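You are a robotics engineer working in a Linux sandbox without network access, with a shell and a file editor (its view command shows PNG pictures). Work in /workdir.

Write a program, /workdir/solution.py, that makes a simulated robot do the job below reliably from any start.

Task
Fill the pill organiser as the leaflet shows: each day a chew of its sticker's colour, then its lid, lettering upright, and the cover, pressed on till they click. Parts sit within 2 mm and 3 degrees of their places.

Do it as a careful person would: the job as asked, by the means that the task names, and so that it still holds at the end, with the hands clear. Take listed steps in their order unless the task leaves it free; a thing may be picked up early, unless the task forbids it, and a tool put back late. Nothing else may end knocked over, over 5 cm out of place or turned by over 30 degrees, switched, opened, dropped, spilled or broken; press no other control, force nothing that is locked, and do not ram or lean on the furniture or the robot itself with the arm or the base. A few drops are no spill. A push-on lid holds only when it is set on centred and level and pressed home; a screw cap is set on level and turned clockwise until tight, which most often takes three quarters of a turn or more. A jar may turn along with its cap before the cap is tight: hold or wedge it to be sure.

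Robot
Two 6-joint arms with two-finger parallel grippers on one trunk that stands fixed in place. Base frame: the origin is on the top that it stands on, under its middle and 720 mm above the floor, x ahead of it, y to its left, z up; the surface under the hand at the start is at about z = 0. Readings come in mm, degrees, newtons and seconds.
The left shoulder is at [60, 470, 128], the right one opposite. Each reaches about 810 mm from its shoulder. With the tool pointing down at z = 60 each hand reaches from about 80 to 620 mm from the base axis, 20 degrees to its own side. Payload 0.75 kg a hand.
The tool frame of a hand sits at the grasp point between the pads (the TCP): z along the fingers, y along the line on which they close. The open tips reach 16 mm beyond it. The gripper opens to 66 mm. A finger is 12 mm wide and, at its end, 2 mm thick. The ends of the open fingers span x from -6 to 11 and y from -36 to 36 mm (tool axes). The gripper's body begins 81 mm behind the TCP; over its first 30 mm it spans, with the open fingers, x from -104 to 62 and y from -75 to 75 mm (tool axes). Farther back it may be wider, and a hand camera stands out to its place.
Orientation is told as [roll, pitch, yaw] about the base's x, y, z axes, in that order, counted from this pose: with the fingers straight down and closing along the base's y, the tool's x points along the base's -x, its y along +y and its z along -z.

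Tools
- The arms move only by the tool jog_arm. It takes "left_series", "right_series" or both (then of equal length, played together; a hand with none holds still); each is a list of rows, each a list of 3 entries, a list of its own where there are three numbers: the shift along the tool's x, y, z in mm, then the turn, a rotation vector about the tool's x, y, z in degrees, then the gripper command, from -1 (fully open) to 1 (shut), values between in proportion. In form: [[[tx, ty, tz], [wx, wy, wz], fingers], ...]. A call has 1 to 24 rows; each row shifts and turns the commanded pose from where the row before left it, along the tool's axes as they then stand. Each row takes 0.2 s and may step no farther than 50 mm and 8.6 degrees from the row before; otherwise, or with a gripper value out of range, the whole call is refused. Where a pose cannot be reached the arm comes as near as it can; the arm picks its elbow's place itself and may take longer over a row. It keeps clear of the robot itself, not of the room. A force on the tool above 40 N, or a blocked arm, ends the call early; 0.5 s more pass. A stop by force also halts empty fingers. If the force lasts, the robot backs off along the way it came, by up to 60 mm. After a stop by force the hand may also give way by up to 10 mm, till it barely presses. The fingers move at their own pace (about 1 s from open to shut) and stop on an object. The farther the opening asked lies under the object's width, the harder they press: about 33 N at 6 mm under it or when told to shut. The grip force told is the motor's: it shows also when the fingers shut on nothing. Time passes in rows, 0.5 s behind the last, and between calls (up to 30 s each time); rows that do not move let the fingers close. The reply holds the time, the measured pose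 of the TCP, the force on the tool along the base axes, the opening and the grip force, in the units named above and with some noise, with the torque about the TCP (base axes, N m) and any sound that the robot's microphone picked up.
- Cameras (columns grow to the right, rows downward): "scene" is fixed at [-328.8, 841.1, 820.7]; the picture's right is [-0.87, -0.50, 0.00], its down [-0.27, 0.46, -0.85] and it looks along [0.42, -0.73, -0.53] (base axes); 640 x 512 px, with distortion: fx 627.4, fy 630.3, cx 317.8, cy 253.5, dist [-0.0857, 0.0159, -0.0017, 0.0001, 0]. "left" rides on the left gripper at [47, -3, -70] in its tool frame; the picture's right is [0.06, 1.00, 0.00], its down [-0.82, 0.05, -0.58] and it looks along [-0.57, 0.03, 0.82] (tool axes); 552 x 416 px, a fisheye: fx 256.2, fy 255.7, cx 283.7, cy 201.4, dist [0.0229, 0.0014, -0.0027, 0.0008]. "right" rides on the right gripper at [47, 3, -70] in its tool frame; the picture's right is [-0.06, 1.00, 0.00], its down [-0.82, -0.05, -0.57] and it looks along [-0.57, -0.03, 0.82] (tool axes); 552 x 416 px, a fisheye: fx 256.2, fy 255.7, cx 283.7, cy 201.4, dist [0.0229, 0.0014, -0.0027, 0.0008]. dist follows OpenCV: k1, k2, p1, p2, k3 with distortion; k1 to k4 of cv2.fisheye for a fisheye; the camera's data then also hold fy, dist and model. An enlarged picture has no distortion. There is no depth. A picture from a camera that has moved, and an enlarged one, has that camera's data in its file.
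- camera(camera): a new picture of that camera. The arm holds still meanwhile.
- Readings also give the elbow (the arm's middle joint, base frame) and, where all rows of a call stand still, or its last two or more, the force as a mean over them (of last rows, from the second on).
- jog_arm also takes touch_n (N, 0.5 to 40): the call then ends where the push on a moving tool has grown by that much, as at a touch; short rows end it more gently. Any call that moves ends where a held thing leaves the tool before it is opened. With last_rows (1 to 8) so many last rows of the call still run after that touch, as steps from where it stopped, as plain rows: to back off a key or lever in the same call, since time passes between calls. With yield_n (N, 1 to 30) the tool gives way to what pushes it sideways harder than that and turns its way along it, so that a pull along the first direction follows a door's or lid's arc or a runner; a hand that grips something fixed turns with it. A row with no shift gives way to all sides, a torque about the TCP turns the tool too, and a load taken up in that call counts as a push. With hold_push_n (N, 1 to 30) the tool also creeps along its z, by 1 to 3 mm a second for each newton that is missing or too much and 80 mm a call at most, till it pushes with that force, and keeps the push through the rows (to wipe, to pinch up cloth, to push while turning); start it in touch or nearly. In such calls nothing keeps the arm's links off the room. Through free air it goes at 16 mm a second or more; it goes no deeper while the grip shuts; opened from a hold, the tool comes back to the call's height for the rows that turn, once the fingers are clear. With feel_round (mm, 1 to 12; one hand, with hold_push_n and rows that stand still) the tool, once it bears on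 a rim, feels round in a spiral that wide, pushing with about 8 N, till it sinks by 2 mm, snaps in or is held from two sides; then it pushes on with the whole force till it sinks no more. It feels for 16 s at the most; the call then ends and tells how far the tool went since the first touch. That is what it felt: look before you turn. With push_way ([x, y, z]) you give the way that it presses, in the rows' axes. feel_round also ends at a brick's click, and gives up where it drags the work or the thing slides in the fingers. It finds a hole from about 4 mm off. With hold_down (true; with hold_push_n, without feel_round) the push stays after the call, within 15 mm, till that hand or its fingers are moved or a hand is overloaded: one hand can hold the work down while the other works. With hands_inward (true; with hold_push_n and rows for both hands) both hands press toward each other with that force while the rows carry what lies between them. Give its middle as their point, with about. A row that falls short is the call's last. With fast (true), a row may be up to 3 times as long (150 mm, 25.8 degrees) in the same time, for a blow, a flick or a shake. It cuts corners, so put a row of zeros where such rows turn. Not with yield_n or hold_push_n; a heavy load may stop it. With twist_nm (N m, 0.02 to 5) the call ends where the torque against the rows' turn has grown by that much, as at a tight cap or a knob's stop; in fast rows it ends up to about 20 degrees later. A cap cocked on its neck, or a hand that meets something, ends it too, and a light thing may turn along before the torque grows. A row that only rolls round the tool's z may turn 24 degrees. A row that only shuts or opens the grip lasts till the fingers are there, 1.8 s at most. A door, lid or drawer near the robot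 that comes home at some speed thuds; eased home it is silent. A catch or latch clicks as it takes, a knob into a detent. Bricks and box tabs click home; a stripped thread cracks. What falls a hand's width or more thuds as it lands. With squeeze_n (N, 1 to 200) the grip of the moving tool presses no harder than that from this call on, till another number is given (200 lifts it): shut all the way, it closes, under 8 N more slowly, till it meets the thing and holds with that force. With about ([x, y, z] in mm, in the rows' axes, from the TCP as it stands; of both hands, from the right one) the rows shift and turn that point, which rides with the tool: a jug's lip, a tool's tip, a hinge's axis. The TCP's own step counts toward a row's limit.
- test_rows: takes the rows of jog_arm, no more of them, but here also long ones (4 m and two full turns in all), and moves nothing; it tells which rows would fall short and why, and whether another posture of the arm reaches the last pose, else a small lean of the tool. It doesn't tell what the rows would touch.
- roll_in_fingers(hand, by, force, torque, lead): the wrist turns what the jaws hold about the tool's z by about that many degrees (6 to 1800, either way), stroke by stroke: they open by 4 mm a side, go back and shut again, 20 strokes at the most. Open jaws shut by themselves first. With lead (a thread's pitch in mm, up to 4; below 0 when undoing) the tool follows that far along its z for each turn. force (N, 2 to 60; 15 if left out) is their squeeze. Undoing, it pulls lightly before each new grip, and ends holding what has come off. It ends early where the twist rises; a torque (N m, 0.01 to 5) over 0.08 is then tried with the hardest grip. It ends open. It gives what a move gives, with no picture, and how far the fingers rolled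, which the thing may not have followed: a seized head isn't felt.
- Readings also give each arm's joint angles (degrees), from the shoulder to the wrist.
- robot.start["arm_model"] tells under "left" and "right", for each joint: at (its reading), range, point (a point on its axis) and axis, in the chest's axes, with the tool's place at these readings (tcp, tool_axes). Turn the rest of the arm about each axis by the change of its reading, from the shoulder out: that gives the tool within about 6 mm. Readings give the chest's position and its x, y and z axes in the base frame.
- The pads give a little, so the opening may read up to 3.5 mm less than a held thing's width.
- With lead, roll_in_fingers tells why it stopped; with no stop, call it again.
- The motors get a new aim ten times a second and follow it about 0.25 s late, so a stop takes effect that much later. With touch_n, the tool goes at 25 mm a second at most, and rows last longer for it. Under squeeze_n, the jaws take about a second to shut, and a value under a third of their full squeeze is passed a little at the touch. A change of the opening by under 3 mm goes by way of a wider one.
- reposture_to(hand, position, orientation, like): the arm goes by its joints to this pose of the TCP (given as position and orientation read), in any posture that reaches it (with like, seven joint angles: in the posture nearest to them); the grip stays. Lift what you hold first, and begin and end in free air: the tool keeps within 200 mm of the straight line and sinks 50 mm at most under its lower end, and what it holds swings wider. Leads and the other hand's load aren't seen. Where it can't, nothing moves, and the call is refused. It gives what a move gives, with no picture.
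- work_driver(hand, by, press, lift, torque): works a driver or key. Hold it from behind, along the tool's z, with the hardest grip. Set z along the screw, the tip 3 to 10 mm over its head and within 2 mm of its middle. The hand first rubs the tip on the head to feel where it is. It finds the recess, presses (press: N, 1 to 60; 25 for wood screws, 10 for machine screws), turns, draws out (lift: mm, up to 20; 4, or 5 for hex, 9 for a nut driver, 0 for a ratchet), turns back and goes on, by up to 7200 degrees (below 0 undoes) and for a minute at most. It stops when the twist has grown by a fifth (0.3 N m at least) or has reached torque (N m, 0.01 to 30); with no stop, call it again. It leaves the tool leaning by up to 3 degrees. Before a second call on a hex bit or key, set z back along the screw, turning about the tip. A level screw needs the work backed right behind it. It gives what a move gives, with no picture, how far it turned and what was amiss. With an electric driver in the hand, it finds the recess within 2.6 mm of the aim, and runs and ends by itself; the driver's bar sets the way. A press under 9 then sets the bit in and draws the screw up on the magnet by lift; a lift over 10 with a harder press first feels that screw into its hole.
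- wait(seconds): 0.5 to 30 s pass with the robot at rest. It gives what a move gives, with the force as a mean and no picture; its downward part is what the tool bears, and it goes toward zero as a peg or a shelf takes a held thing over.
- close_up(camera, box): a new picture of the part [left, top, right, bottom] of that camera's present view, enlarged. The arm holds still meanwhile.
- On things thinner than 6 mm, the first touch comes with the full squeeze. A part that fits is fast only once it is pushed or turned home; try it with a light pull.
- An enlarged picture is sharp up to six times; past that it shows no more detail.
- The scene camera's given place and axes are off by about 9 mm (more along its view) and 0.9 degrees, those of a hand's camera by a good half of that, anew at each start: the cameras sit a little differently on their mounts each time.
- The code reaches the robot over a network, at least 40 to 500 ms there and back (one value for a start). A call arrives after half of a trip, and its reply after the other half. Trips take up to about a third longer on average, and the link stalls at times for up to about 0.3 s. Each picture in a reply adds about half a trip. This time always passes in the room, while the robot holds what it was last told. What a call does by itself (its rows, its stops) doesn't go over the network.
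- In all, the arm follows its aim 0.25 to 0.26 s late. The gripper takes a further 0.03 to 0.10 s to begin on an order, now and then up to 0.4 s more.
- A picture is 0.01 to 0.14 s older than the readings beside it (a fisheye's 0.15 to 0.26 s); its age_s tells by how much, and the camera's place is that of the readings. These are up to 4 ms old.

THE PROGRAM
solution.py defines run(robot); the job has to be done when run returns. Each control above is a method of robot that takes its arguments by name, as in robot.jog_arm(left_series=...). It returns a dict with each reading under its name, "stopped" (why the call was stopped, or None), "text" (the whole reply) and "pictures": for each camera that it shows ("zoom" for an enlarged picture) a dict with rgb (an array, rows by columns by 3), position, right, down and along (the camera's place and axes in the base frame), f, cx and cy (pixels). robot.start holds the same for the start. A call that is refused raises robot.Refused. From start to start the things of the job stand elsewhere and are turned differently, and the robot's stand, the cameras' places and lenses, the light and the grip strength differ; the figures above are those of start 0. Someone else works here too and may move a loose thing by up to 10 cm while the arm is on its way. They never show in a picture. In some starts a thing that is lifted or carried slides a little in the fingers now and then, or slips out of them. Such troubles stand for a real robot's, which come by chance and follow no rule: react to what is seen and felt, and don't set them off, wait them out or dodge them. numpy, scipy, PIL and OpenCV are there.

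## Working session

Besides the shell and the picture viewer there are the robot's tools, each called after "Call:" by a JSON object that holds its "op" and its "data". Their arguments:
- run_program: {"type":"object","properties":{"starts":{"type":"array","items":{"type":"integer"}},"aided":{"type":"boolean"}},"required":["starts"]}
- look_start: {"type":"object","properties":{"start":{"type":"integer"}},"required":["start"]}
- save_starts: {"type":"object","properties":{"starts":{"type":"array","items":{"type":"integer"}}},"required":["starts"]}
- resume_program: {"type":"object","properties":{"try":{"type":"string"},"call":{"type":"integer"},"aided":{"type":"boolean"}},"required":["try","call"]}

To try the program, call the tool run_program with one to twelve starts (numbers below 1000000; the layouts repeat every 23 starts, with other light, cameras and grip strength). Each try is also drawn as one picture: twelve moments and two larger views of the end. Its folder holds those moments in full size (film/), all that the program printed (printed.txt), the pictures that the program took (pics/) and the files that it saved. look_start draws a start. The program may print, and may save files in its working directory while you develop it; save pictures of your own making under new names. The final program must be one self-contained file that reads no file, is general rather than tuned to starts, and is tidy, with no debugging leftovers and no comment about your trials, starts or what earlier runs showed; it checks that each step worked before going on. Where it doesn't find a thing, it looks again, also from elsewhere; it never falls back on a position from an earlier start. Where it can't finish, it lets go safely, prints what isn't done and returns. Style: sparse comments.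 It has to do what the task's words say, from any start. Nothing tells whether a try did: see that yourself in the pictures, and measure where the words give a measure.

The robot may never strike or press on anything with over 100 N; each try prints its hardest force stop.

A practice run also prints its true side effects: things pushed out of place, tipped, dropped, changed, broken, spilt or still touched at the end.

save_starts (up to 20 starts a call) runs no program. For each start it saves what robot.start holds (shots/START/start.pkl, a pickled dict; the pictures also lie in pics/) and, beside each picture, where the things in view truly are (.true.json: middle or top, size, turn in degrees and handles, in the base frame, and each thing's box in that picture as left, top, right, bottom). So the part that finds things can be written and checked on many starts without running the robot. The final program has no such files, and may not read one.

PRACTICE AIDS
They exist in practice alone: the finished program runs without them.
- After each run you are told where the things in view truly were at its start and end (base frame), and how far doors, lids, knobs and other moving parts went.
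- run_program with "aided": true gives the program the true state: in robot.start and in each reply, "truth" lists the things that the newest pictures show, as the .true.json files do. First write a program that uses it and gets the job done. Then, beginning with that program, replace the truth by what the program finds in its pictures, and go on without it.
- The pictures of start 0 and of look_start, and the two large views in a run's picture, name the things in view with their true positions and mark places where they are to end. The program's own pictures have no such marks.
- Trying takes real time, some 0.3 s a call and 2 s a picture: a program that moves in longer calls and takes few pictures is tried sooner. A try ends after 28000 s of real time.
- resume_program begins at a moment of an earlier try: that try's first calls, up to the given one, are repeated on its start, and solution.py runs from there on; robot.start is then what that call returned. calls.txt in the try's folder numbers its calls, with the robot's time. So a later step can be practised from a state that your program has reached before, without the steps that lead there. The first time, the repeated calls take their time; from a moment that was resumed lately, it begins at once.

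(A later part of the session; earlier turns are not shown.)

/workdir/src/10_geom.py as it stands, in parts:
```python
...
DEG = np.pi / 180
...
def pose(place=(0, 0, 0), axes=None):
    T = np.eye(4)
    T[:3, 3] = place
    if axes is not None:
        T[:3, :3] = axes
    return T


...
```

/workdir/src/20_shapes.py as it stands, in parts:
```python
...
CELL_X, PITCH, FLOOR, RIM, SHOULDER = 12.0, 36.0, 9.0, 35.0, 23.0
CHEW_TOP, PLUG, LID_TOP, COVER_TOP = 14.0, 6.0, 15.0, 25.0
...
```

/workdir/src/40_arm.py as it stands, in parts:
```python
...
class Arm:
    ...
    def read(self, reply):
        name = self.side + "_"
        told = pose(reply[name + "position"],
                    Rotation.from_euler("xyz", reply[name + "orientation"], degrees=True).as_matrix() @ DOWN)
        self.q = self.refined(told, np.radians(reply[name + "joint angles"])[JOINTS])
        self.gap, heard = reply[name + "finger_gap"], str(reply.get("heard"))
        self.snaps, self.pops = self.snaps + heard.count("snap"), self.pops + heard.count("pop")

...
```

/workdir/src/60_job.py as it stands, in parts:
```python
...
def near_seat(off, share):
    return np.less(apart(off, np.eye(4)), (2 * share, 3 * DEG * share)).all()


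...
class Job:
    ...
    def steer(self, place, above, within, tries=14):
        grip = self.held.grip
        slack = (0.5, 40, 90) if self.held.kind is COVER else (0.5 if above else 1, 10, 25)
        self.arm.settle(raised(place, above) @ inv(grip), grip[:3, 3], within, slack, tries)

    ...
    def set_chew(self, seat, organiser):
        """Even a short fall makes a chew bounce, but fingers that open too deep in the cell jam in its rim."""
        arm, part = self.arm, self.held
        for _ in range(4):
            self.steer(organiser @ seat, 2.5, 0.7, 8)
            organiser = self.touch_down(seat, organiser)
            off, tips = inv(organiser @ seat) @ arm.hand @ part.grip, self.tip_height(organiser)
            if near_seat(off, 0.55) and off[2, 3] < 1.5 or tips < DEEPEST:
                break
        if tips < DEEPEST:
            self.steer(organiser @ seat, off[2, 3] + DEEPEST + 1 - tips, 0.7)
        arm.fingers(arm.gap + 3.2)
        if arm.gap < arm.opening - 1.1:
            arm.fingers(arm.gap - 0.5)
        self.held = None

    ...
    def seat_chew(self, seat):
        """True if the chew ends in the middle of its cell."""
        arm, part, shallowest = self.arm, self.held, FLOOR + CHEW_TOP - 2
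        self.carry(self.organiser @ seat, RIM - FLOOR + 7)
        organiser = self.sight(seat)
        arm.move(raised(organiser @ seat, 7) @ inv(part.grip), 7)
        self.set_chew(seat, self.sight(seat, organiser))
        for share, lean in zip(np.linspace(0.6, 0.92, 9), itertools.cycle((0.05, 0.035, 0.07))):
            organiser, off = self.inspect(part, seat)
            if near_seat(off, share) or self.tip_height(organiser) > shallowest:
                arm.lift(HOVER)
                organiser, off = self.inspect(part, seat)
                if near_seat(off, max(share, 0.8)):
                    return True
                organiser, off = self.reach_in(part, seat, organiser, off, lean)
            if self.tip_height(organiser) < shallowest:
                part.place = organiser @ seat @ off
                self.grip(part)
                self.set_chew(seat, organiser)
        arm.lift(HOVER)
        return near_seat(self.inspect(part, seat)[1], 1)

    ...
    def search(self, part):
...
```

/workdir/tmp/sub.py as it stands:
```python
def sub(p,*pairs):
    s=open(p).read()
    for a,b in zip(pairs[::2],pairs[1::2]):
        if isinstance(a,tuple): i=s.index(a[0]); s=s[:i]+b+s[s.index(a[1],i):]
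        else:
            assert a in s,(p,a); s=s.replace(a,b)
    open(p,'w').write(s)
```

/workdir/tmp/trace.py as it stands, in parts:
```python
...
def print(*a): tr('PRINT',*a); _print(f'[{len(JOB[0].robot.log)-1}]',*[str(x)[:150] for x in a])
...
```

```bash
cd /workdir && cat src/40_arm.py
```

```text
# ---------------------------------------------------------------- arms

JOINTS = [0, 1, 3, 4, 5, 6]
FRICTION = np.array([0.15, 0.65, 0.3, 0.17, 0.18, 0.22]) * DEG
JUDDER = np.array([0.04, 0.1, 0.12, 0.08, 0.1, 0.12]) * DEG
# What is learnt of an arm: joint offsets, sag of four joints, errors of the camera's mount and of the foot.
ARM_DOUBT = np.r_[np.array([1.2, 1.2, 1.5, 2, 2, 2]) * DEG, [0.002, 0.003, 0.01, 0.01],
                  spread(0.2, 0.4), spread(1.5, 0.15)]


class Arm:
    def __init__(self, robot, side):
        self.robot, self.side = robot, side
        start = robot.start
        model, chest = start["arm_model"][side], pose(start["chest position"], square_up(start["chest axes"]))
        self.zero = np.radians(model["at"])[JOINTS]
        self.limits = np.radians(model["range"])[JOINTS]
        self.points = apply(chest, model["point"])[JOINTS]
        self.axes = unit(np.array(model["axis"])[JOINTS] @ chest[:3, :3].T)
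        self.tool = chest @ pose(model["tcp"], square_up(model["tool_axes"]))
        self.shoulder, self.wall = self.points[1], np.inf
        self.errors = np.zeros(len(ARM_DOUBT))
        self.lag, self.friction = np.zeros(6), FRICTION
        self.opening, self.white, self.snaps, self.pops = 66.0, np.ones(3, np.float32), 0, 0
        self.read(start)
        self.lens = Eye(start["pictures"][side])
        self.mount = self.told_mount = inv(self.chain(self.q)[0]) @ self.lens.place
        self.fingers_seen = 0.0

    def find_fingers(self, wide):
        """Corrects the camera's mount by where it sees the fingers, if they stand out better than before."""
        def fit(eye, guess, sigma, reach):
            return Fit(eye, lambda _: finger_edges(self.gap), guess, spread(sigma, 0.2), reach, TIP, blockers=eye.blockers[:0])

        guesses = [inv(self.told_mount) @ pose((0, 0, z)) for z in range(-21, 22, 3)]
        rough = max((fit(wide, guess, 4, 14) for guess in guesses), key=lambda fit: fit.share)
        fine = fit(self.look(apply(self.hand, [(4, -45, 16), (4, 45, 16), (4, 0, -10)])), rough.pose, 2, 2)
        if fine.share > self.fingers_seen:
            self.mount, self.fingers_seen = inv(fine.pose), fine.share

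    def chain(self, q):
        """The tool's pose for these joint angles, and each joint's axis and place."""
        R, t, axes, points = np.eye(3), np.zeros(3), [], []
        for axis, point, angle in zip(self.axes, self.points, q - self.zero):
            axes.append(R @ axis)
            points.append(R @ point + t)
            r = turn(axis * angle)
            t, R = t + R @ (point - r @ point), R @ r
        return pose(t, R) @ self.tool, np.array(axes), np.array(points)

    def true(self, q, errors=None):
        """Where the hand really is when the joints read q."""
        errors = self.errors if errors is None else errors
        T, axes, points = self.chain(q)
        weights = [(2, 6, points[1:3].mean(0)), (3, 8, points[2:5:2].mean(0)), (5, 10, (points[4] + T[:3, 3]) / 2)]
        load = np.zeros(6)
        for joints, newtons, at in weights:
            arm = at - points[:joints]
            load[:joints] += newtons / 1000 * (arm[:, 0] * axes[:joints, 1] - arm[:, 1] * axes[:joints, 0])
        return step(errors[16:]) @ self.chain(q + errors[:6] + np.r_[0, errors[6:10], 0] * load)[0]

    def jacobian(self, q, point):
        _, axes, points = self.chain(q)
        return np.vstack([np.cross(axes, point - points).T, axes.T])

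    def solve(self, target, q, model=None):
        q = np.array(q)
        for _ in range(25):
            T = (model or self.true)(q)
            miss = np.r_[target[:3, 3] - T[:3, 3], unstep(target @ inv(T))[3:]]
            if np.abs(miss * [1, 1, 1, 200, 200, 200]).max() < 0.02:
                return q
            change = np.linalg.solve(self.jacobian(q, T[:3, 3]) + 1e-9 * np.eye(6), miss)
            q += change * min(1, 0.35 / np.abs(change).max())
            q[2] = max(q[2], 0.01)
        return None

    def posture(self, target, elbow=12 * DEG):
        wrist = apply(target, (0, 0, -200)) - self.shoulder
        if np.linalg.norm(wrist) > 625:
            return None
        bend = 2 * np.arccos(min(np.linalg.norm(wrist) / 606, 0.97))
        rise = np.arctan2(wrist[2], np.hypot(*wrist[:2]))
        swing = np.arctan2(wrist[1], wrist[0]) * np.sign(self.axes[0, 2])
        q = np.array([swing, 79 * DEG - rise - bend / 2, bend, 0, np.pi / 2 + rise - bend / 2, 0])
        rest = inv(self.chain(q)[0]) @ target
        q[5] = heading(rest) * np.sign(self.axes[5] @ self.tool[:3, 2])
        q = self.solve(target, q)
        if q is None:
            return None
        q[5] = wrap(q[5])
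        inside = (q > self.limits[:, 0] + 4 * DEG).all() and (q < self.limits[:, 1] - 4 * DEG).all()
        return q if inside and q[2] > elbow and abs(q[3]) < 80 * DEG else None

    def read(self, reply):
        name = self.side + "_"
        told = pose(reply[name + "position"],
                    Rotation.from_euler("xyz", reply[name + "orientation"], degrees=True).as_matrix() @ DOWN)
        self.q = self.refined(told, np.radians(reply[name + "joint angles"])[JOINTS])
        self.gap, heard = reply[name + "finger_gap"], str(reply.get("heard"))
        self.snaps, self.pops = self.snaps + heard.count("snap"), self.pops + heard.count("pop")

    def refined(self, told, q):
        """Joint angles made finer by the told pose, which has more digits."""
        T = self.chain(q)[0]
        weight = 1 / spread(0.07, 0.04)
        J = self.jacobian(q, T[:3, 3]) * weight[:, None]
        miss = np.r_[told[:3, 3] - T[:3, 3], unstep(told @ inv(T))[3:]] * weight
        return q + np.linalg.solve(J.T @ J + np.eye(6) / (0.3 * DEG) ** 2, J.T @ miss)

    @property
    def hand(self):
        return self.true(self.q)

    def camera(self, q=None, errors=None):
        errors = self.errors if errors is None else errors
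        slant = pose(TIP) @ step(errors[10:16]) @ pose(-TIP)
        return self.true(self.q if q is None else q, errors) @ slant @ self.mount

    def rows(self, commands):
        poses = [self.chain(q)[0] for q in [self.q + self.lag] + commands]
        steps = [unstep(inv(a) @ b) for a, b in zip(poses, poses[1:])]
        return [[v[:3].tolist(), np.degrees(v[3:]).tolist(), 1 - self.opening / 33] for v in steps]

    def jog(self, rows, **options):
        try:
            reply = self.robot.jog_arm(**{self.side + "_series": rows}, **options)
        except self.robot.Refused as refusal:
            raise Trouble(f"a move of the {self.side} arm was refused: {refusal}") from refusal
        self.read(reply)
        if reply["stopped"]:
            self.lag = np.zeros(6)
            raise Stop(f"the {self.side} arm was stopped: {reply['stopped']}")

    def follow(self, path):
        """Plays joint angles; each joint is led by its friction in the way it goes."""
        for first in range(0, len(path), 24):
            start, last, lead, commands = self.q, self.q, self.lag, []
            for q in path[first:first + 24]:
                going = np.abs(q - last) > 0.015 * DEG
                lead, last = np.where(going, np.sign(q - last) * self.friction, lead), np.where(going, q, last)
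                commands.append(last + lead)
            self.jog(self.rows(commands))
            self.note_lag(start, lead, commands[-1], 1.0)

    def nudge(self, q):
        """A small move. Half of the lead is taken back at its end, so that no joint creeps on later."""
        start, going = self.q, np.abs(q - self.q) > 0.015 * DEG
        q, lead = np.where(going, q, start), np.where(going, np.sign(q - start) * self.friction, self.lag)
        self.jog(self.rows([q + lead] * 3 + [q + lead / 2] * 2))
        short = np.clip((q - self.q) * np.sign(lead), -0.3 * DEG, 0.3 * DEG)
        self.friction = np.clip(self.friction + 0.15 * short * going, 0.4 * FRICTION, 1.6 * FRICTION)
        self.note_lag(start, lead, q + lead / 2, 0.5)

    def note_lag(self, start, lead, command, share):
        slid = (self.q - start) * np.sign(lead) > 0.1 * DEG
        stuck = np.clip(command - self.q, -self.friction, self.friction)
        self.lag = np.where(slid, share * np.sign(lead) * self.friction, stuck)

    def straight(self, q, target, stride):
        start = self.true(q)
        swing = unstep(inv(start) @ target)[3:]
        count = int(max(np.linalg.norm(target[:3, 3] - start[:3, 3]) / stride, np.linalg.norm(swing) / (6 * DEG))) + 1
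        path = []
        for share in np.arange(1, count + 1) / count:
            q = self.solve(pose(start[:3, 3] + share * (target[:3, 3] - start[:3, 3]),
                                start[:3, :3] @ turn(swing * share)), q)
            if q is None:
                raise Trouble(f"the {self.side} arm does not reach")
            path.append(q)
        return path

    def sweep(self, q, goal):
        poses = [self.chain(q + (goal - q) * s)[0] for s in np.linspace(0, 1, 9)]
        steps = np.array([unstep(inv(a) @ b) for a, b in zip(poses, poses[1:])])
        count = int(8 * max(np.linalg.norm(steps[:, :3], axis=1).max() / 36,
                            np.linalg.norm(steps[:, 3:], axis=1).max() / (7.2 * DEG))) + 1
        return [q + (goal - q) * k / count for k in range(1, count + 1)]

    def run(self, path):
        if path:
            before = path[-2] if len(path) > 1 else self.q
            self.follow(path[:-1] + [before + (path[-1] - before) * share for share in (0.6, 0.87, 0.97, 1)])

    def move(self, target, stride=20):
        self.run(self.straight(self.q, target, stride))

    def route(self, target, height):
        """The way up to the tips' travelling height and across, and the way down to the target."""
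        goal = self.posture(target, 4 * DEG)
        if goal is None:
            raise Trouble(f"the {self.side} arm does not reach")
        up, down = self.ascent(self.q, height), self.ascent(goal, height)
        out, back = ([path[-1]] + (self.aside(path[-1]) if np.abs(up[-1] - down[-1]).max() > 25 * DEG else [])
                     for path in (up, down))
        across = [self.ascent(q, height)[-1] for q in self.sweep(out[-1], back[-1])]
        return up[1:] + out[1:] + across + back[-2::-1], down[-2::-1]

    def ascent(self, q, height, stride=24):
        """Rises; at full stretch the hand also draws in toward the shoulder."""
        path = [q]
        while (lack := height - apply(T := self.true(path[-1]), TIP)[2]) > 1:
            inward, elbow = unit(np.r_[(self.shoulder - T[:3, 3])[:2], 0]), path[-1][2]
            for pull in (0, 0.25, 0.5, 0.85):
                q = self.solve(pose(inward * pull * stride + (0, 0, min(lack, stride))) @ T, path[-1])
                if q is not None and q[2] > min(14 * DEG, elbow - stride * DEG / 24) and abs(q[2] - elbow) < 15 * DEG:
                    break
            else:
                break
            path.append(q)
        return path

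    def aside(self, q):
        """The shortest way to where the hand has room to turn, clear of the shoulder, the trunk and the wall."""
        hand = self.true(q)
        shifts = np.array(sorted(plan_grid((0, 0), 200, 20, 0).reshape(-1, 3), key=np.linalg.norm))
        x, y, _ = (hand[:3, 3] + shifts).T
        roomy = ((np.hypot(x - self.shoulder[0], y - self.shoulder[1]) > 232) & (np.hypot(x, y) > 182)
                 & (y * np.sign(self.shoulder[1]) < self.wall - 200))
        for shift in [] if roomy[0] else shifts[roomy][:60]:
            with contextlib.suppress(Trouble):
                return self.straight(q, pose(shift) @ hand, 24)
        return []

    def travel(self, target, height, descend=True):
        across, down = self.route(target, height)
        self.run(across + down * descend)

    def lift(self, height):
        slow = self.ascent(self.q, min(height, apply(self.hand, TIP)[2] + 14), 3)
        self.run(slow[1:] + self.ascent(slow[-1], height)[1:])

    def can_travel(self, target, height):
        try:
            path = sum(self.route(target, height), [])
        except Trouble:
            return False
        rows = self.rows(path[::-(len(path) // 24 + 1)][::-1])
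        return "short" not in self.robot.test_rows(**{self.side + "_series": rows})["text"]

    def settle(self, target, point=TIP, within=0.7, slack=(0.8, 15, 25), tries=10):
        """Nudges the fewest joints that bring the point of the hand to its place in the target pose.

        slack weighs an error in height, a radian of tilt and a radian of yaw against a mm sideways.
        """
        weight = np.r_[1, 1, slack[0], slack[1], slack[1], slack[2]]
        for k in range(tries + 1):
            hand = self.hand
            at = apply(hand, point)
            miss = np.r_[apply(target, point) - at, unstep(target @ inv(hand))[3:]] * weight
            there = np.linalg.norm(miss) < within
            if (there and k) or k == tries:
                return np.linalg.norm(miss)
            J, choices = self.jacobian(self.q, at) * weight[:, None], []
            for used in list(itertools.product((0, 1), repeat=6))[1:]:
                part = J * used
                change = np.linalg.solve(part.T @ part + 3 ** 2 * np.eye(6), part.T @ miss)
                judder = JUDDER * np.where(change * self.lag > 0, 0.7, 1.2) * np.linalg.norm(part, axis=0)
                choices.append((np.sum((miss - J @ change) ** 2) + np.sum(judder ** 2), change))
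            change = min(choices, key=lambda choice: choice[0])[1]
            reach = np.abs(J @ change / weight * [1, 1, 1, 250, 250, 250]).max()
            self.nudge(self.q + change * (0 if there else min(0.9, 15 / reach)))

    def fingers(self, opening, squeeze=None):
        self.opening = float(np.clip(opening, 0, 66))
        self.jog(self.rows([self.q + self.lag] * 2), **({"squeeze_n": squeeze} if squeeze else {}))

    def press(self, force, **options):
        with contextlib.suppress(Stop):
            self.jog(self.rows([self.q + self.lag] * 3), hold_push_n=force, push_way=(-self.hand[2, :3]).tolist(), **options)
        self.lag = np.zeros(6)

    def look(self, points=None):
        if points is None:
            eye = Eye(self.robot.camera(camera=self.side)["pictures"][self.side])
        else:
            at = self.lens.project(apply(inv(self.camera()), points))
            low, high = np.maximum(at.min(0), (60, 0)), np.minimum(at.max(0), self.lens.size - (60, 0))
            half = np.clip((high - low).max() / 2, 45, 150)
            middle = np.clip((low + high) / 2, half, self.lens.size - half)
            box = [int(v) for v in np.r_[middle - half, middle + half]]
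            eye = Eye(self.robot.close_up(camera=self.side, box=box)["pictures"]["zoom"])
        eye.rgb /= self.white
        eye.arm, eye.q, eye.place = self, self.q, self.camera()
        eye.blockers = carried(inv(eye.place) @ self.hand, finger_solids(self.gap), 0.7)
        return eye
```

```bash
cd /workdir && mkdir -p old/src048 && cp src/*.py old/src048/ && cat tmp/sub.py && sed -n 322,340p src/60_job.py && cat tmp/audit.py && cat tmp/t96.py && cat tmp/mk.sh
```

```text
def sub(p,*pairs):
    s=open(p).read()
    for a,b in zip(pairs[::2],pairs[1::2]):
        if isinstance(a,tuple): i=s.index(a[0]); s=s[:i]+b+s[s.index(a[1],i):]
        else:
            assert a in s,(p,a); s=s.replace(a,b)
    open(p,'w').write(s)
        blockers = np.vstack([eye.blockers, carried(seen, WALLS[:-1], 0.3), *self.seated_lids(seen, 2.5, part)])
        reach = 8 if part.kind is CHEW else 2.5
        found = self.recognise(eye, part, organiser @ seat, spread((3, 3, 0.2), (0.4, 0.4, 4)), reach, blockers)
        if found is None:
            raise Trouble(f"the {part} is not seen in its place")
        if part.kind is CHEW:
            found = to_floor(part, found, organiser @ seat, eye.place)
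        off = inv(organiser @ seat) @ found
        return organiser, flat(*apply(off, part.kind.pivot)[:2], 0, heading(off))

    # ------------------------------------------------------------ chews

    def tip_height(self, organiser):
        return apply(inv(organiser) @ self.arm.hand, TIP)[2]

    def touch_down(self, seat, organiser):
        arm, part, heights = self.arm, self.held, [np.inf]
        for _ in range(3):
            self.steer(organiser @ seat, 0, 0.8, 1)
MAXREC=12; MAXT=8
LAST={}
def _keep(s,r,part,seat):
    if part.kind is CHEW: LAST[round(3-seat[1,3]/PITCH)]=(inv(CHEW.seat(round(3-seat[1,3]/PITCH)))@seat@r[1])[:2,3][::-1]*(1,-1)
wrapm(Job,'inspect',_keep)
def audit(job,days,tag):
    arm=job.arms[0]; job.use(arm); arm.opening=66; out=[]
    for day in days:
        part=[p for p in job.table.seated if p.kind is CHEW][day]
        hands=[job.organiser@outlook(CELL_X,cell_y(day),150,yaw,22)@pose(-arm.mount[:3,3]) for yaw in (90,-90,0,180)]
        hand=min(hands[:2],key=lambda h:strain(arm,h))
        arm.travel(hand,HOVER); arm.settle(hand,within=2.5,tries=2)
        seat=CHEW.seat(day); eye=arm.look(surroundings(job.organiser,seat)); org=job.sight_organiser(eye,job.organiser)
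        if org is None: out.append(f'{day}:?'); continue
        fit=job.measure(eye,part,org@seat,spread((3,3,.2),(.4,.4,4)),4)
        p=apply(inv(org)@eye.place@fit.pose,(0,0,CHEW_TOP))-(CELL_X,cell_y(day),0)
        o=truths(job,'pill org'); c=apply(job.organiser@seat,(0,0,0)); ts=sorted(truths(job,'chew'),key=lambda t:np.hypot(*(t['centre'][:2]-c[:2])))
        t=(np.array(ts[0]['centre'][:2])-o[0]['centre'][:2]-(CELL_X,cell_y(day))) if o and ts else None
        tr('AUDIT',tag,day,part,'last',LAST[day],'top',p[:2],round(fit.share,2),'yaw',round(wrap(heading(inv(org)@eye.place@fit.pose),np.pi/2)/DEG,1),'truth',t,o and o[0]['centre'][:2],'cam',apply(inv(org),eye.place[:3,3])-(CELL_X,cell_y(day),0))
_att0=Job.attempt; AUD=set()
def _attempt(s,kind,day):
    if kind is LID and day in (0,3,6) and day not in AUD:
        AUD.add(day); audit(s,range(day,7),day)
    _att0(s,kind,day)
Job.attempt=_attempt
import glob,re,numpy as np,collections,sys
np.set_printoptions(precision=2,suppress=True,linewidth=200)
def v(s): return np.array([float(x) for x in re.search(r'\[([^\]]*)\]',s)[1].split()])
rows=[]; aud=[]
for f in sorted(sum([glob.glob(f'runs/{p}*/trace.txt') for p in sys.argv[1:]],[])):
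    on=None; cur=None; final={}
    for l in open(f):
        l=l.split('] ',1)[1] if '] ' in l else l
        if l.startswith('PLAN'):
            m=re.match(r'PLAN (\w+) (\w+) (\w+) \((\S+), (\S+)\)',l); side,tilt=m[3],int(m[5]); goal=v(l.split('->')[1]); n=0; on=None; cur=None
        elif 'on seat' in l: on=v(l)
        elif l.startswith('  seen') and 'chew' in l:
            if on is not None: n+=1; cur=dict(f=f,day=int(l.split()[3]),col=l.split()[1],side=side,tilt=tilt,on=on,i=v(l),c=None,n=n,yaw=goal[3]); rows.append(cur); on=None
        elif l.startswith('SEEN') and 'chew' in l and cur is not None and cur['c'] is None: cur['c']=v(l); final[cur['day']]=cur
        elif l.startswith('AUDIT 0'):
            d=int(l.split()[2]); top=v(l.split('top')[1]); r=final.get(d)
            if r is not None:
                s=1 if r['yaw']>0 else -1
                r['top']=np.array([s*top[1],-s*top[0]])
def st(name,A):
    A=np.array(A)
    if len(A)>2: print(f'{name:28s} n={len(A):3d} mean',A.mean(0),'sd',A.std(0))
for key,groups in (('all',[None]),('side',['left','right']),('col',['pink','brown','green']),('day',range(7)),('tilt',[0,8])):
    for g in groups:
        R=[r for r in rows if g is None or r[key]==g]; C=[r for r in R if r['c'] is not None]; T=[r for r in R if 'top' in r]
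        print('--',key,g)
        if key=='all':
            st('on',[r['on'][:3] for r in R]); st('i-on',[r['i'][:2]-r['on'][:2] for r in R]); st('top',[r['top'] for r in T])
            for n in (1,2,3): st(f'i try {n}',[np.r_[r['i'][:2],np.hypot(*r['i'][:2])] for r in R if r['n']==n])
        st('i',[r['i'][:2] for r in R]); st('c-i',[r['c'][:2]-r['i'][:2] for r in C]); st('top-c',[r['top']-r['c'][:2] for r in T])
D=np.array([r['i'][:2]-r['on'][:2] for r in rows]); print('i-on pct x',np.percentile(D[:,0],[1,5,16,50,84,95,99]),'y',np.percentile(D[:,1],[1,5,16,50,84,95,99]))
Z=np.array([r['on'][2] for r in rows]); print('corr z',np.corrcoef(Z,D[:,0])[0,1],np.polyfit(Z,D[:,0],1))
R=np.hypot(*np.array([r['on'][:2] for r in rows]).T); print('on r',np.percentile(R,[25,50,75,90,99]))
for r in rows:
    if np.hypot(*(r['i'][:2]-r['on'][:2]))>1.1: print(r['f'][5:17],r['day'],r['col'],r['side'],r['n'],r['on'],r['i'])
#!/bin/bash
# usage: mk.sh experiment.py  -> solution.py
cd /workdir; for f in src/*.py; do cat $f; done > solution.py; cat tmp/dev.py "$@" >> solution.py; python3 -m py_compile solution.py
```

```bash
cd /workdir && python3 - <<'E'
exec(open('tmp/sub.py').read())
sub('src/40_arm.py','(7.2 * DEG))) + 1','(6.5 * DEG))) + 1')
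sub('src/60_job.py',
'''        for _ in range(4):
            self.steer(organiser @ seat, 2.5, 0.7, 8)''','''        for share in (0.35, 0.4, 0.5, 0.6):
            self.steer(organiser @ seat, 2.5, 0.7, 8)''',
'if near_seat(off, 0.55) and off[2, 3] < 1.5','if near_seat(off, share) and off[2, 3] < 1.5',
'''        """True if the chew ends in the middle of its cell."""
        arm, part, shallowest = self.arm, self.held, FLOOR + CHEW_TOP - 2
''','''        """True if the chew ends in the middle of its cell. Seen at a slant, it seems a little further off than it is."""
        arm, part, shallowest = self.arm, self.held, FLOOR + CHEW_TOP - 2
        seat = seat @ pose((0.35, 0, 0))
''',
'np.linspace(0.6, 0.92, 9)','np.linspace(0.42, 0.9, 9)',
'near_seat(off, max(share, 0.8))','near_seat(off, share + 0.12)')
E
grep -n "def near_seat" -A3 src/60_job.py; grep -n "def apart" -A6 src/10_geom.py; cat tmp/trace.py | head -90
```

```text
21:def near_seat(off, share):
22-    return np.less(apart(off, np.eye(4)), (2 * share, 3 * DEG * share)).all()
23-
24-
82:def apart(a, b):
83-    return np.linalg.norm((a - b)[:2, 3]), abs(wrap(heading(a) - heading(b)))
84-
85-
86-def unit(v):
87-    return v / (np.linalg.norm(v, axis=-1, keepdims=True) + 1e-12)
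88-
# development wrapper: writes trace.txt and overlays, prints little
import resource
_run=run; TR=[]; EYES=[]; JOB=[]; STOP_AFTER=None; DIAG=True
def tr(*a): TR.append(f'[{len(JOB[0].robot.log)-1 if JOB else 0}] '+' '.join(str(x) for x in a))
_print=print
def print(*a): tr('PRINT',*a); _print(f'[{len(JOB[0].robot.log)-1}]',*[str(x)[:150] for x in a])
_Fi=Fit.__init__
def _fi(s,eye,shape,guess,*a,**k):
    _Fi(s,eye,shape,guess,*a,**k); s.guess=guess; eye.__dict__.setdefault('fits',{})[getattr(shape,'__name__','')]=s
Fit.__init__=_fi
_look=Arm.look
def _lk(s,*a):
    if JOB[0].table: flush()
    e=_look(s,*a); e.n=len(s.robot.log)-1; EYES.append(e); return e
def flush():
    for e in EYES: cv2.imwrite(f'o{e.n:04d}.jpg',draw(e,getattr(e,'fits',{}).values(),str(e.n))[...,::-1])
    EYES.clear(); open('trace.txt','w').write('\n'.join(TR)+'\n')
Arm.look=_lk
def wrapm(cls,name,after):
    f=getattr(cls,name)
    def g(s,*a,**k):
        r=f(s,*a,**k); after(s,r,*a,**k); return r
    setattr(cls,name,g)
def truths(job,key):
    for n,k,r in job.robot.log[::-1]:
        if r.get('truth') and n in('camera','close_up'): return [t for t in r['truth'] if key in t['name']]
    return []
def ftxt(f): return 'none' if f is None else f'{f.share:.2f} {f.count} {vec(pose(-f.pivot)@inv(f.guess)@f.pose@pose(f.pivot))}'
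wrapm(Job,'measure',lambda s,r,eye,part,*a,**k:tr('  measure',part,ftxt(r)))
wrapm(Lettering,'match',lambda s,r,eye,guess,*a:tr('  letter',f'{r[1]:.2f}',vec(pose((0,0,-s.top))@inv(guess)@r[0]@pose((0,0,s.top)))))
wrapm(Job,'sight_organiser',lambda s,r,eye,*a,**k:tr('  org',r is not None,ftxt(eye.fits['organiser_edges'])))
wrapm(Job,'sight',lambda s,r,seat,*a,**k:tr('  on seat',vec(inv(r@seat)@s.arm.hand@s.held.grip)))
wrapm(Arm,'settle',lambda s,r,*a,**k:tr('  settle',round(r,2)))
wrapm(Planner,'plan',lambda s,r,*a:tr('PLAN',r[0],r[1].arm.side,(r[1].across,round(r[1].tilt)),vec(r[2])[[0,1,5]],'->',vec(r[3])[[0,1,2,5]]))
wrapm(Arm,'can_travel',lambda s,r,*a:r or tr('  REFUSED',s.side,s.robot.log[-1][2]['text'][:120].replace('\n',' ')))
wrapm(Job,'still_there',lambda s,r,part:r or tr('  MOVED',part,part in s.table.parts,vec(part.place)[[0,1,5]]))
wrapm(Job,'grip',lambda s,r,part:tr('  grip',part,s.arm.gap,vec(part.hold.grasp@part.grip)))
wrapm(Job,'survey',lambda s,r:tr('SURVEY',vec(s.organiser),s.table.colours,[(str(p),*[int(v) for v in p.place[:2,3]],round(float(p.weight),2)) for p in s.table.parts]))
RES=[]
wrapm(Arm,'find_fingers',lambda s,r,e:tr('  FINGERS',s.side,round(s.fingers_seen,2),vec(inv(s.told_mount)@s.mount)))
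_fg=Arm.fingers
def _fing(s,*a,**k):
    h=s.hand; r=_fg(s,*a,**k); tr('  fingers',round(s.opening,1),'gap',s.gap,'moved',vec(pose(-TIP)@inv(h)@s.hand@pose(TIP)),'elbow',int(s.q[2]/DEG)); return r
Arm.fingers=_fing
_rec=Job.recover; NREC=[0]; MAXREC=5
def _recover(s):
    NREC[0]+=1
    if NREC[0]>MAXREC: raise KeyboardInterrupt('too many troubles')
    _rec(s)
Job.recover=_recover
_tour=Job.tour; NT=[0]; MAXT=4
def _tr(s,*a):
    NT[0]+=1; tr('TOUR',NT[0])
    if NT[0]>MAXT: raise KeyboardInterrupt('too many tours')
    return _tour(s,*a)
Job.tour=_tr
def _insp(s,r,part,seat):
    day=round(3-seat[1,3]/PITCH); up=s.tip_height(r[0])>40
    o=truths(s,'pill org'); t=''; r=r[1]
    if o:
        O=flat(*o[0]['centre'][:2],0,(o[0]['yaw']+90)*DEG); c=apply(O@seat,(0,0,0))
        ts=sorted(truths(s,part.kind.name),key=lambda t:np.hypot(*(t['centre'][:2]-c[:2])))
        if ts: t=f"truth {(np.array(ts[0]['centre'])-[*c[:2],0])@(O@seat)[:3,:3]} yaw {wrap(ts[0]['yaw']-o[0]['yaw'],90):.0f} tilt {ts[0].get('tilt')}"
    tr('SEEN' if up else '  seen',part,day,None if r is None else vec(r),t); RES.append(f"{part.kind.name[0] if up else 'i'}{day}:"+('?' if r is None else f"{np.hypot(*r[:2,3]):.1f}/{abs(heading(r))/DEG:.1f}"))
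wrapm(Job,'inspect',_insp)
def _att(s,r,part,seat):
    day=round(3-seat[1,3]/PITCH); tr('DONE',part.kind.name,day)
wrapm(Job,'seated',_att)
wrapm(Job,'examine',lambda s,r,part,spot:tr('EXAMINE',part,spot,None if r is None else vec(r),[(t['name'],t['centre'],t.get('tilt')) for t in truths(s,part.kind.name) if np.linalg.norm(t['centre']-spot)<40]))
wrapm(Job,'close_in',lambda s,r,part:tr('  close_in',vec(part.place)))
wrapm(Job,'put_down',lambda s,r,place:tr('PUT DOWN',vec(place)))
wrapm(Job,'reach_in',lambda s,r,*a:tr('REACHED IN',round(s.tip_height(r[0]),1)))
wrapm(Planner,'righting',lambda s,r,part:tr('RIGHTING',r.arm.side,r.width,r.opening,vec(part.place@r.grasp@pose(TIP,DOWN)),'turns',laid(part.kind,inv(r.grasp))[1]))
_ms=match_silhouettes
def match_silhouettes(kind,views,*a):
    r=_ms(kind,views,*a); tr('  silhouettes',len(views),round(r[1],2)); return r
_tf=to_floor
def to_floor(part,found,seat,cam):
    r=_tf(part,found,seat,cam); tr('  to_floor',round((inv(seat)@found)[2,3],1),round(part.lettering.scale,3)); return r
_ji=Job.__init__
def _jinit(s,r): _ji(s,r); JOB.append(s); SETUP(s)
Job.__init__=_jinit
def SETUP(job): pass
_work=Job.work
def work(s):
    try: _work(s)
    except Impasse: raise
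    except Exception: _print(traceback.format_exc()[-600:]); raise
Job.work=work
def run(robot):
```

```bash
cd /workdir && python3 - <<'E'
import glob,re,numpy as np
A=[];B=[]
for f in glob.glob('runs/04[0-8]*/trace.txt'):
    for l in open(f):
        if ' seen ' in l and 'chew' in l or 'SEEN' in l and 'chew' in l:
            v=[float(x) for x in re.search(r'\] .*?\[([^\]]*)\]',l)[1].split()]; A.append(v)
        if 'on seat' in l:
            v=[float(x) for x in re.search(r'seat \[([^\]]*)\]',l)[1].split()]
            if v[2]<1.5: B.append(v)
A=np.array(A);B=np.array(B); print(len(A),np.percentile(abs(A[:,5]),[50,75,90,97]),len(B),np.percentile(abs(B[:,5]),[50,75,90,97]),np.percentile(np.hypot(B[:,0],B[:,1]),[50,75,90,97]))
E
tmp/mk.sh tmp/trace.py tmp/audit.py
```

```text
462 [0.3 0.5 0.7 1. ] 377 [0.2 0.3 0.5 0.8] [0.80622577 1.22065556 1.63642614 2.45549847]
```

Call:
{"op": "run_program", "data": {"starts": [95,96,97,98,99,100], "aided": true}}

```text
start 95: the program ran to its end; ended at 1756 s after 884 calls; force stops 1, the hardest at 40 N; side effects: none; picture: runs/049_start95/film.png
truly, at the start (base frame, mm): calcium chew middle [474.0, 76.0, 7.0], turned -106.0 degrees; iron chew middle [278.0, 166.0, 7.0], turned 156.0 degrees; calcium chew middle [282.0, 105.0, 7.0], turned 42.0 degrees; zinc chew middle [195.0, 193.0, 7.0], turned 18.0 degrees; iron chew middle [118.0, 1.0, 7.0], turned 18.0 degrees; calcium chew middle [504.0, 22.0, 7.0], turned -105.0 degrees; zinc chew middle [208.0, -129.0, 7.0], turned 134.0 degrees; monday lid middle [287.0, -445.0, 8.0], turned 38.0 degrees; tuesday lid middle [278.0, -355.0, 8.0], turned 165.0 degrees; wednesday lid middle [153.0, -63.0, 8.0], turned 161.0 degrees; thursday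 lid middle [376.0, -288.0, 8.0], turned 21.0 degrees; friday lid middle [382.0, -420.0, 8.0], turned -81.0 degrees; saturday lid middle [518.0, -270.0, 8.0], turned -88.0 degrees; sunday lid middle [195.0, -190.0, 8.0], turned -145.0 degrees; organiser cover middle [433.0, -96.0, 13.0], turned -95.0 degrees; pill organiser middle [318.0, -90.0, 20.0], turned -90.0 degrees
truly, at the end (base frame, mm): zinc chew middle [330.0, -197.0, 16.0], turned -91.0 degrees; monday lid middle [331.0, 19.0, 37.0], turned -90.0 degrees; tuesday lid middle [331.0, -17.0, 37.0], turned -90.0 degrees; wednesday lid middle [331.0, -53.0, 37.0], turned -90.0 degrees; thursday lid middle [331.0, -89.0, 37.0], turned -90.0 degrees; friday lid middle [331.0, -125.0, 37.0], turned -90.0 degrees; saturday lid middle [331.0, -161.0, 37.0], turned -90.0 degrees; sunday lid middle [331.0, -197.0, 37.0], turned -91.0 degrees; organiser cover middle [331.0, -89.0, 35.0], turned -90.0 degrees; lane divider middle [377.0, 443.0, 30.0], turned -90.0 degrees; price ticket middle [230.0, 480.0, 29.0], turned -90.0 degrees; lane divider middle [377.0, 407.0, 30.0], turned -90.0 degrees; lane divider middle [377.0, 479.0, 30.0], turned -90.0 degrees; lane divider middle [377.0, 371.0, 30.0], turned -90.0 degrees; ticket holder middle [230.0, 392.0, 8.0], turned -90.0 degrees; divider holder middle [377.0, 425.0, 10.0], turned -90.0 degrees
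[90] Trying again: the left arm was stopped: stopped in row 1 (left hand): the held thing left the tool; the commanded pose is now the measured one
[130] Trying again: the brown chew slipped out
[162] Trying again: the right arm was stopped: stopped in row 3 (right hand): the force on the tool passed its limit at 40 N (the readings are from after the stop); the c
[884] The organiser is filled and closed.
i0:0.6/1.2 c0:0.3/0.2 i1:0.3/0.1 c1:0.3/0.2 i2:0.9/1.3 i2:0.5/1.3 c2:0.3/0.2 i3:0.7/0.5 c3:0.9/0.5 i4:0.7/0.6 c4:0.8/0.9 i5:0.9/0.1 i5:0.7/0.2 c5:0.7/0.2 i6:0.9/0.0 i6:1.1/0.5 i6:0.5/1.0 c6:0.5/1.2 left 0 calls 885 clock 1756.2 real 1774 MB 449

start 96: the program ran to its end; ended at 1000 s after 645 calls; force stops 0; side effects: none; picture: runs/049_start96/film.png
truly, at the start (base frame, mm): calcium chew middle [514.0, -114.0, 7.0], turned 87.0 degrees; iron chew middle [329.0, 243.0, 7.0], turned 84.0 degrees; calcium chew middle [133.0, 218.0, 7.0], turned 46.0 degrees; zinc chew middle [98.0, 8.0, 7.0], turned 39.0 degrees; iron chew middle [516.0, 91.0, 7.0], turned 157.0 degrees; calcium chew middle [362.0, 113.0, 7.0], turned -111.0 degrees; zinc chew middle [373.0, 232.0, 7.0], turned 35.0 degrees; monday lid middle [313.0, -416.0, 8.0], turned 71.0 degrees; tuesday lid middle [57.0, -342.0, 8.0], turned -156.0 degrees; wednesday lid middle [464.0, -286.0, 8.0], turned 86.0 degrees; thursday lid middle [427.0, -473.0, 8.0], turned 118.0 degrees; friday lid middle [210.0, -48.0, 8.0], turned -156.0 degrees; saturday lid middle [345.0, -299.0, 8.0], turned -173.0 degrees; sunday lid middle [191.0, -310.0, 8.0], turned -132.0 degrees; organiser cover middle [435.0, -68.0, 13.0], turned -84.0 degrees; pill organiser middle [318.0, -90.0,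 20.0], turned -90.0 degrees
truly, at the end (base frame, mm): zinc chew middle [331.0, -196.0, 16.0], turned -179.0 degrees; monday lid middle [331.0, 19.0, 37.0], turned -90.0 degrees; tuesday lid middle [331.0, -17.0, 37.0], turned -90.0 degrees; wednesday lid middle [331.0, -53.0, 37.0], turned -90.0 degrees; thursday lid middle [331.0, -89.0, 37.0], turned -90.0 degrees; friday lid middle [331.0, -125.0, 37.0], turned -90.0 degrees; saturday lid middle [331.0, -161.0, 37.0], turned -90.0 degrees; sunday lid middle [331.0, -197.0, 37.0], turned -90.0 degrees; organiser cover middle [331.0, -89.0, 35.0], turned -90.0 degrees; price ticket middle [230.0, 392.0, 29.0], turned -90.0 degrees; lane divider middle [377.0, 407.0, 30.0], turned -90.0 degrees; lane divider middle [377.0, 443.0, 30.0], turned -90.0 degrees; price ticket middle [230.0, 480.0, 29.0], turned -90.0 degrees; lane divider middle [377.0, 371.0, 30.0], turned -90.0 degrees; lane divider middle [377.0, 479.0, 30.0], turned -90.0 degrees; ticket holder middle [230.0, 392.0, 8.0], turned -90.0 degrees
[645] The organiser is filled and closed.
i0:0.3/0.1 c0:0.4/0.2 i1:0.2/0.7 c1:0.4/0.2 i2:0.3/0.3 c2:0.2/0.0 i3:1.3/0.1 i3:0.5/0.5 c3:0.8/0.2 i4:0.5/0.6 c4:0.7/0.2 i5:0.1/0.1 c5:0.3/0.2 i6:0.7/0.6 c6:1.0/1.1 left 0 calls 646 clock 1000.3 real 1152 MB 424

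start 97: the program ran to its end; ended at 1079 s after 652 calls; force stops 0; side effects: none; picture: runs/049_start97/film.png
truly, at the start (base frame, mm): calcium chew middle [250.0, 147.0, 7.0], turned -35.0 degrees; iron chew middle [162.0, 39.0, 7.0], turned 28.0 degrees; calcium chew middle [350.0, 143.0, 7.0], turned -3.0 degrees; zinc chew middle [331.0, 233.0, 7.0], turned 1.0 degrees; iron chew middle [141.0, 102.0, 7.0], turned -106.0 degrees; calcium chew middle [251.0, -161.0, 7.0], turned -175.0 degrees; zinc chew middle [385.0, 41.0, 7.0], turned 74.0 degrees; monday lid middle [410.0, -471.0, 8.0], turned -52.0 degrees; tuesday lid middle [406.0, -537.0, 8.0], turned -92.0 degrees; wednesday lid middle [429.0, -182.0, 8.0], turned 92.0 degrees; thursday lid middle [441.0, -120.0, 8.0], turned -81.0 degrees; friday lid middle [274.0, -377.0, 8.0], turned 103.0 degrees; saturday lid middle [318.0, -448.0, 8.0], turned 35.0 degrees; sunday lid middle [440.0, -244.0, 8.0], turned 99.0 degrees; organiser cover middle [161.0, -140.0, 13.0], turned 91.0 degrees; pill organiser middle [318.0, -140.0, 20.0], turned -90.0 degrees
truly, at the end (base frame, mm): zinc chew middle [331.0, -249.0, 16.0], turned 90.0 degrees; monday lid middle [330.0, -33.0, 37.0], turned -90.0 degrees; tuesday lid middle [330.0, -69.0, 37.0], turned -90.0 degrees; wednesday lid middle [330.0, -105.0, 37.0], turned -90.0 degrees; thursday lid middle [330.0, -141.0, 37.0], turned -90.0 degrees; friday lid middle [330.0, -177.0, 37.0], turned -90.0 degrees; saturday lid middle [330.0, -213.0, 37.0], turned -90.0 degrees; sunday lid middle [330.0, -249.0, 37.0], turned -90.0 degrees; organiser cover middle [330.0, -141.0, 35.0], turned 90.0 degrees; price ticket middle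 [230.0, 430.0, 29.0], turned -90.0 degrees; lane divider middle [377.0, 429.0, 30.0], turned -90.0 degrees; lane divider middle [377.0, 393.0, 30.0], turned -90.0 degrees; price ticket middle [230.0, 342.0, 29.0], turned -90.0 degrees; lane divider middle [377.0, 357.0, 30.0], turned -90.0 degrees; lane divider middle [377.0, 321.0, 30.0], turned -90.0 degrees; ticket holder middle [230.0, 342.0, 8.0], turned -90.0 degrees
[652] The organiser is filled and closed.
i0:0.2/0.1 c0:0.2/0.2 i1:0.3/0.1 c1:0.3/0.1 i2:1.2/0.2 i2:0.4/0.4 c2:0.7/0.4 i3:0.7/0.1 c3:0.8/0.2 i4:0.8/0.3 c4:0.2/0.1 i5:0.8/0.6 c5:0.5/0.1 i6:0.4/0.4 c6:0.1/0.4 left 0 calls 653 clock 1079.0 real 1222 MB 431

start 98: the program ran to its end; ended at 1539 s after 850 calls; force stops 0; side effects: none; picture: runs/049_start98/film.png
truly, at the start (base frame, mm): calcium chew middle [388.0, 91.0, 7.0], turned 165.0 degrees; iron chew middle [144.0, -17.0, 7.0], turned 88.0 degrees; calcium chew middle [463.0, 87.0, 7.0], turned 34.0 degrees; zinc chew middle [166.0, 263.0, 7.0], turned 71.0 degrees; iron chew middle [325.0, 134.0, 7.0], turned 43.0 degrees; calcium chew middle [421.0, 130.0, 7.0], turned 47.0 degrees; zinc chew middle [415.0, 174.0, 7.0], turned 154.0 degrees; monday lid middle [54.0, -215.0, 8.0], turned -59.0 degrees; tuesday lid middle [385.0, -530.0, 8.0], turned -49.0 degrees; wednesday lid middle [196.0, -103.0, 8.0], turned 176.0 degrees; thursday lid middle [354.0, -258.0, 8.0], turned 110.0 degrees; friday lid middle [294.0, -366.0, 8.0], turned 21.0 degrees; saturday lid middle [563.0, -360.0, 8.0], turned 1.0 degrees; sunday lid middle [193.0, -198.0, 8.0], turned -150.0 degrees; organiser cover middle [448.0, -83.0, 13.0], turned -90.0 degrees; pill organiser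 middle [318.0, -90.0, 20.0], turned -90.0 degrees
truly, at the end (base frame, mm): zinc chew middle [331.0, -196.0, 16.0], turned 90.0 degrees; monday lid middle [331.0, 19.0, 37.0], turned -90.0 degrees; tuesday lid middle [331.0, -17.0, 37.0], turned -90.0 degrees; wednesday lid middle [331.0, -53.0, 37.0], turned -90.0 degrees; thursday lid middle [331.0, -89.0, 37.0], turned -90.0 degrees; friday lid middle [331.0, -125.0, 37.0], turned -90.0 degrees; saturday lid middle [331.0, -161.0, 37.0], turned -90.0 degrees; sunday lid middle [331.0, -197.0, 37.0], turned -90.0 degrees; organiser cover middle [331.0, -89.0, 35.0], turned -90.0 degrees; lane divider middle [377.0, 407.0, 30.0], turned -90.0 degrees; lane divider middle [377.0, 443.0, 30.0], turned -90.0 degrees; price ticket middle [230.0, 392.0, 29.0], turned -90.0 degrees; lane divider middle [377.0, 371.0, 30.0], turned -90.0 degrees; price ticket middle [230.0, 480.0, 29.0], turned -90.0 degrees; lane divider middle [377.0, 479.0, 30.0], turned -90.0 degrees; ticket holder middle [230.0, 392.0, 8.0], turned -90.0 degrees
[267] Trying again: the brown chew has shifted in the fingers
[850] The organiser is filled and closed.
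i0:0.3/0.4 c0:0.5/0.2 i1:0.1/0.0 c1:0.3/0.2 i2:1.0/0.0 c2:0.8/0.3 i3:0.8/0.0 c3:1.0/0.2 i4:1.5/0.1 c4:1.8/0.1 i4:1.6/0.0 i4:0.2/0.2 c4:0.5/0.1 i5:0.2/0.2 c5:0.2/0.4 i6:0.9/0.1 c6:1.3/0.3 i6:1.0/0.2 i6:0.5/0.2 c6:0.8/0.3 left 0 calls 851 clock 1538.6 real 1588 MB 453

start 99: the program ran to its end; ended at 1438 s after 729 calls; force stops 0; side effects: none; picture: runs/049_start99/film.png
truly, at the start (base frame, mm): calcium chew middle [380.0, 68.0, 7.0], turned 1.0 degrees; iron chew middle [180.0, -50.0, 7.0], turned -69.0 degrees; calcium chew middle [259.0, 42.0, 7.0], turned 169.0 degrees; zinc chew middle [218.0, -41.0, 7.0], turned -96.0 degrees; iron chew middle [460.0, 56.0, 7.0], turned 36.0 degrees; calcium chew middle [196.0, -242.0, 7.0], turned 178.0 degrees; zinc chew middle [303.0, 28.0, 7.0], turned 180.0 degrees; monday lid middle [215.0, -408.0, 8.0], turned -22.0 degrees; tuesday lid middle [196.0, -140.0, 8.0], turned -168.0 degrees; wednesday lid middle [330.0, -399.0, 8.0], turned -47.0 degrees; thursday lid middle [260.0, -510.0, 8.0], turned -113.0 degrees; friday lid middle [480.0, -511.0, 8.0], turned 43.0 degrees; saturday lid middle [130.0, -175.0, 8.0], turned -161.0 degrees; sunday lid middle [338.0, -520.0, 8.0], turned 56.0 degrees; organiser cover middle [417.0, -205.0, 13.0], turned -93.0 degrees; pill organiser middle [318.0, -190.0, 20.0], turned -90.0 degrees
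truly, at the end (base frame, mm): calcium chew middle [331.0, -261.0, 16.0], turned 0.0 degrees; iron chew middle [331.0, -116.0, 16.0], turned -89.0 degrees; iron chew middle [331.0, -225.0, 16.0], turned -89.0 degrees; calcium chew middle [331.0, -153.0, 16.0], turned -90.0 degrees; zinc chew middle [331.0, -188.0, 16.0], turned 90.0 degrees; monday lid middle [331.0, -81.0, 37.0], turned -90.0 degrees; tuesday lid middle [331.0, -117.0, 37.0], turned -90.0 degrees; wednesday lid middle [331.0, -153.0, 37.0], turned -90.0 degrees; thursday lid middle [331.0, -189.0, 37.0], turned -90.0 degrees; friday lid middle [331.0, -225.0, 37.0], turned -90.0 degrees; saturday lid middle [331.0, -261.0, 37.0], turned -90.0 degrees; sunday lid middle [331.0, -297.0, 37.0], turned -90.0 degrees; organiser cover middle [331.0, -189.0, 35.0], turned -90.0 degrees; price ticket middle [230.0, 380.0, 29.0], turned -90.0 degrees; lane divider middle [377.0, 379.0, 30.0], turned -90.0 degrees; lane divider middle [377.0, 343.0, 30.0], turned -90.0 degrees
[475] Trying again: the Tuesday lid is not where it was
[729] The organiser is filled and closed.
i0:0.5/0.7 c0:0.9/0.4 i1:1.4/0.1 i1:0.6/0.2 c1:0.4/0.0 i2:0.5/0.4 c2:0.4/0.2 i3:0.4/0.1 c3:0.2/0.0 i4:0.4/0.7 c4:0.7/0.5 i5:0.9/0.1 i5:0.1/0.3 c5:0.2/0.2 i6:0.7/0.0 c6:1.1/0.3 i6:1.0/0.3 i6:0.9/0.8 c6:0.7/0.7 left 0 calls 730 clock 1437.8 real 1496 MB 478

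start 100: the program ran to its end; ended at 1274 s after 780 calls; force stops 0; side effects: none; picture: runs/049_start100/film.png
truly, at the start (base frame, mm): calcium chew middle [230.0, -111.0, 7.0], turned -171.0 degrees; iron chew middle [312.0, 162.0, 7.0], turned 37.0 degrees; calcium chew middle [388.0, 117.0, 7.0], turned 177.0 degrees; zinc chew middle [367.0, 230.0, 7.0], turned 111.0 degrees; iron chew middle [278.0, 325.0, 7.0], turned -101.0 degrees; calcium chew middle [314.0, 276.0, 7.0], turned 58.0 degrees; zinc chew middle [505.0, 290.0, 7.0], turned -150.0 degrees; monday lid middle [126.0, -293.0, 8.0], turned -13.0 degrees; tuesday lid middle [476.0, -279.0, 8.0], turned 75.0 degrees; wednesday lid middle [369.0, -417.0, 8.0], turned -24.0 degrees; thursday lid middle [497.0, -208.0, 8.0], turned 139.0 degrees; friday lid middle [142.0, -160.0, 8.0], turned 8.0 degrees; saturday lid middle [258.0, -304.0, 8.0], turned 30.0 degrees; sunday lid middle [225.0, -161.0, 8.0], turned 4.0 degrees; organiser cover middle [469.0, 2.0, 13.0], turned -79.0 degrees; pill organiser middle [318.0, -40.0, 20.0], turned -90.0 degrees
truly, at the end (base frame, mm): monday lid middle [331.0, 67.0, 37.0], turned -90.0 degrees; tuesday lid middle [331.0, 31.0, 37.0], turned -90.0 degrees; wednesday lid middle [331.0, -5.0, 37.0], turned -90.0 degrees; thursday lid middle [331.0, -41.0, 37.0], turned -90.0 degrees; friday lid middle [331.0, -77.0, 37.0], turned -90.0 degrees; saturday lid middle [331.0, -113.0, 37.0], turned -90.0 degrees; sunday lid middle [331.0, -149.0, 37.0], turned -90.0 degrees; organiser cover middle [331.0, -41.0, 35.0], turned -90.0 degrees; price ticket middle [230.0, 442.0, 29.0], turned -90.0 degrees; lane divider middle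 [377.0, 421.0, 30.0], turned -90.0 degrees; lane divider middle [377.0, 457.0, 30.0], turned -90.0 degrees; price ticket middle [230.0, 354.0, 29.0], turned -90.0 degrees; lane divider middle [377.0, 493.0, 30.0], turned -90.0 degrees; ticket holder middle [230.0, 442.0, 8.0], turned -90.0 degrees; lane divider middle [377.0, 529.0, 30.0], turned -90.0 degrees; divider holder middle [377.0, 475.0, 10.0], turned -90.0 degrees
[780] The organiser is filled and closed.
i0:1.6/0.4 c0:1.8/0.4 i0:1.6/0.3 i0:0.3/0.4 c0:0.2/0.6 i1:0.2/0.0 c1:0.4/0.0 i2:0.8/0.1 c2:0.9/0.0 i3:1.1/0.3 i3:1.7/0.0 c3:1.8/0.0 i3:1.7/0.2 i3:1.0/0.8 c3:1.1/0.7 i4:0.8/0.0 c4:0.7/0.0 i5:0.6/0.5 c5:0.9/0.6 i6:0.6/0.2 c6:0.3/0.2 left 0 calls 781 clock 1273.9 real 1443 MB 414
```

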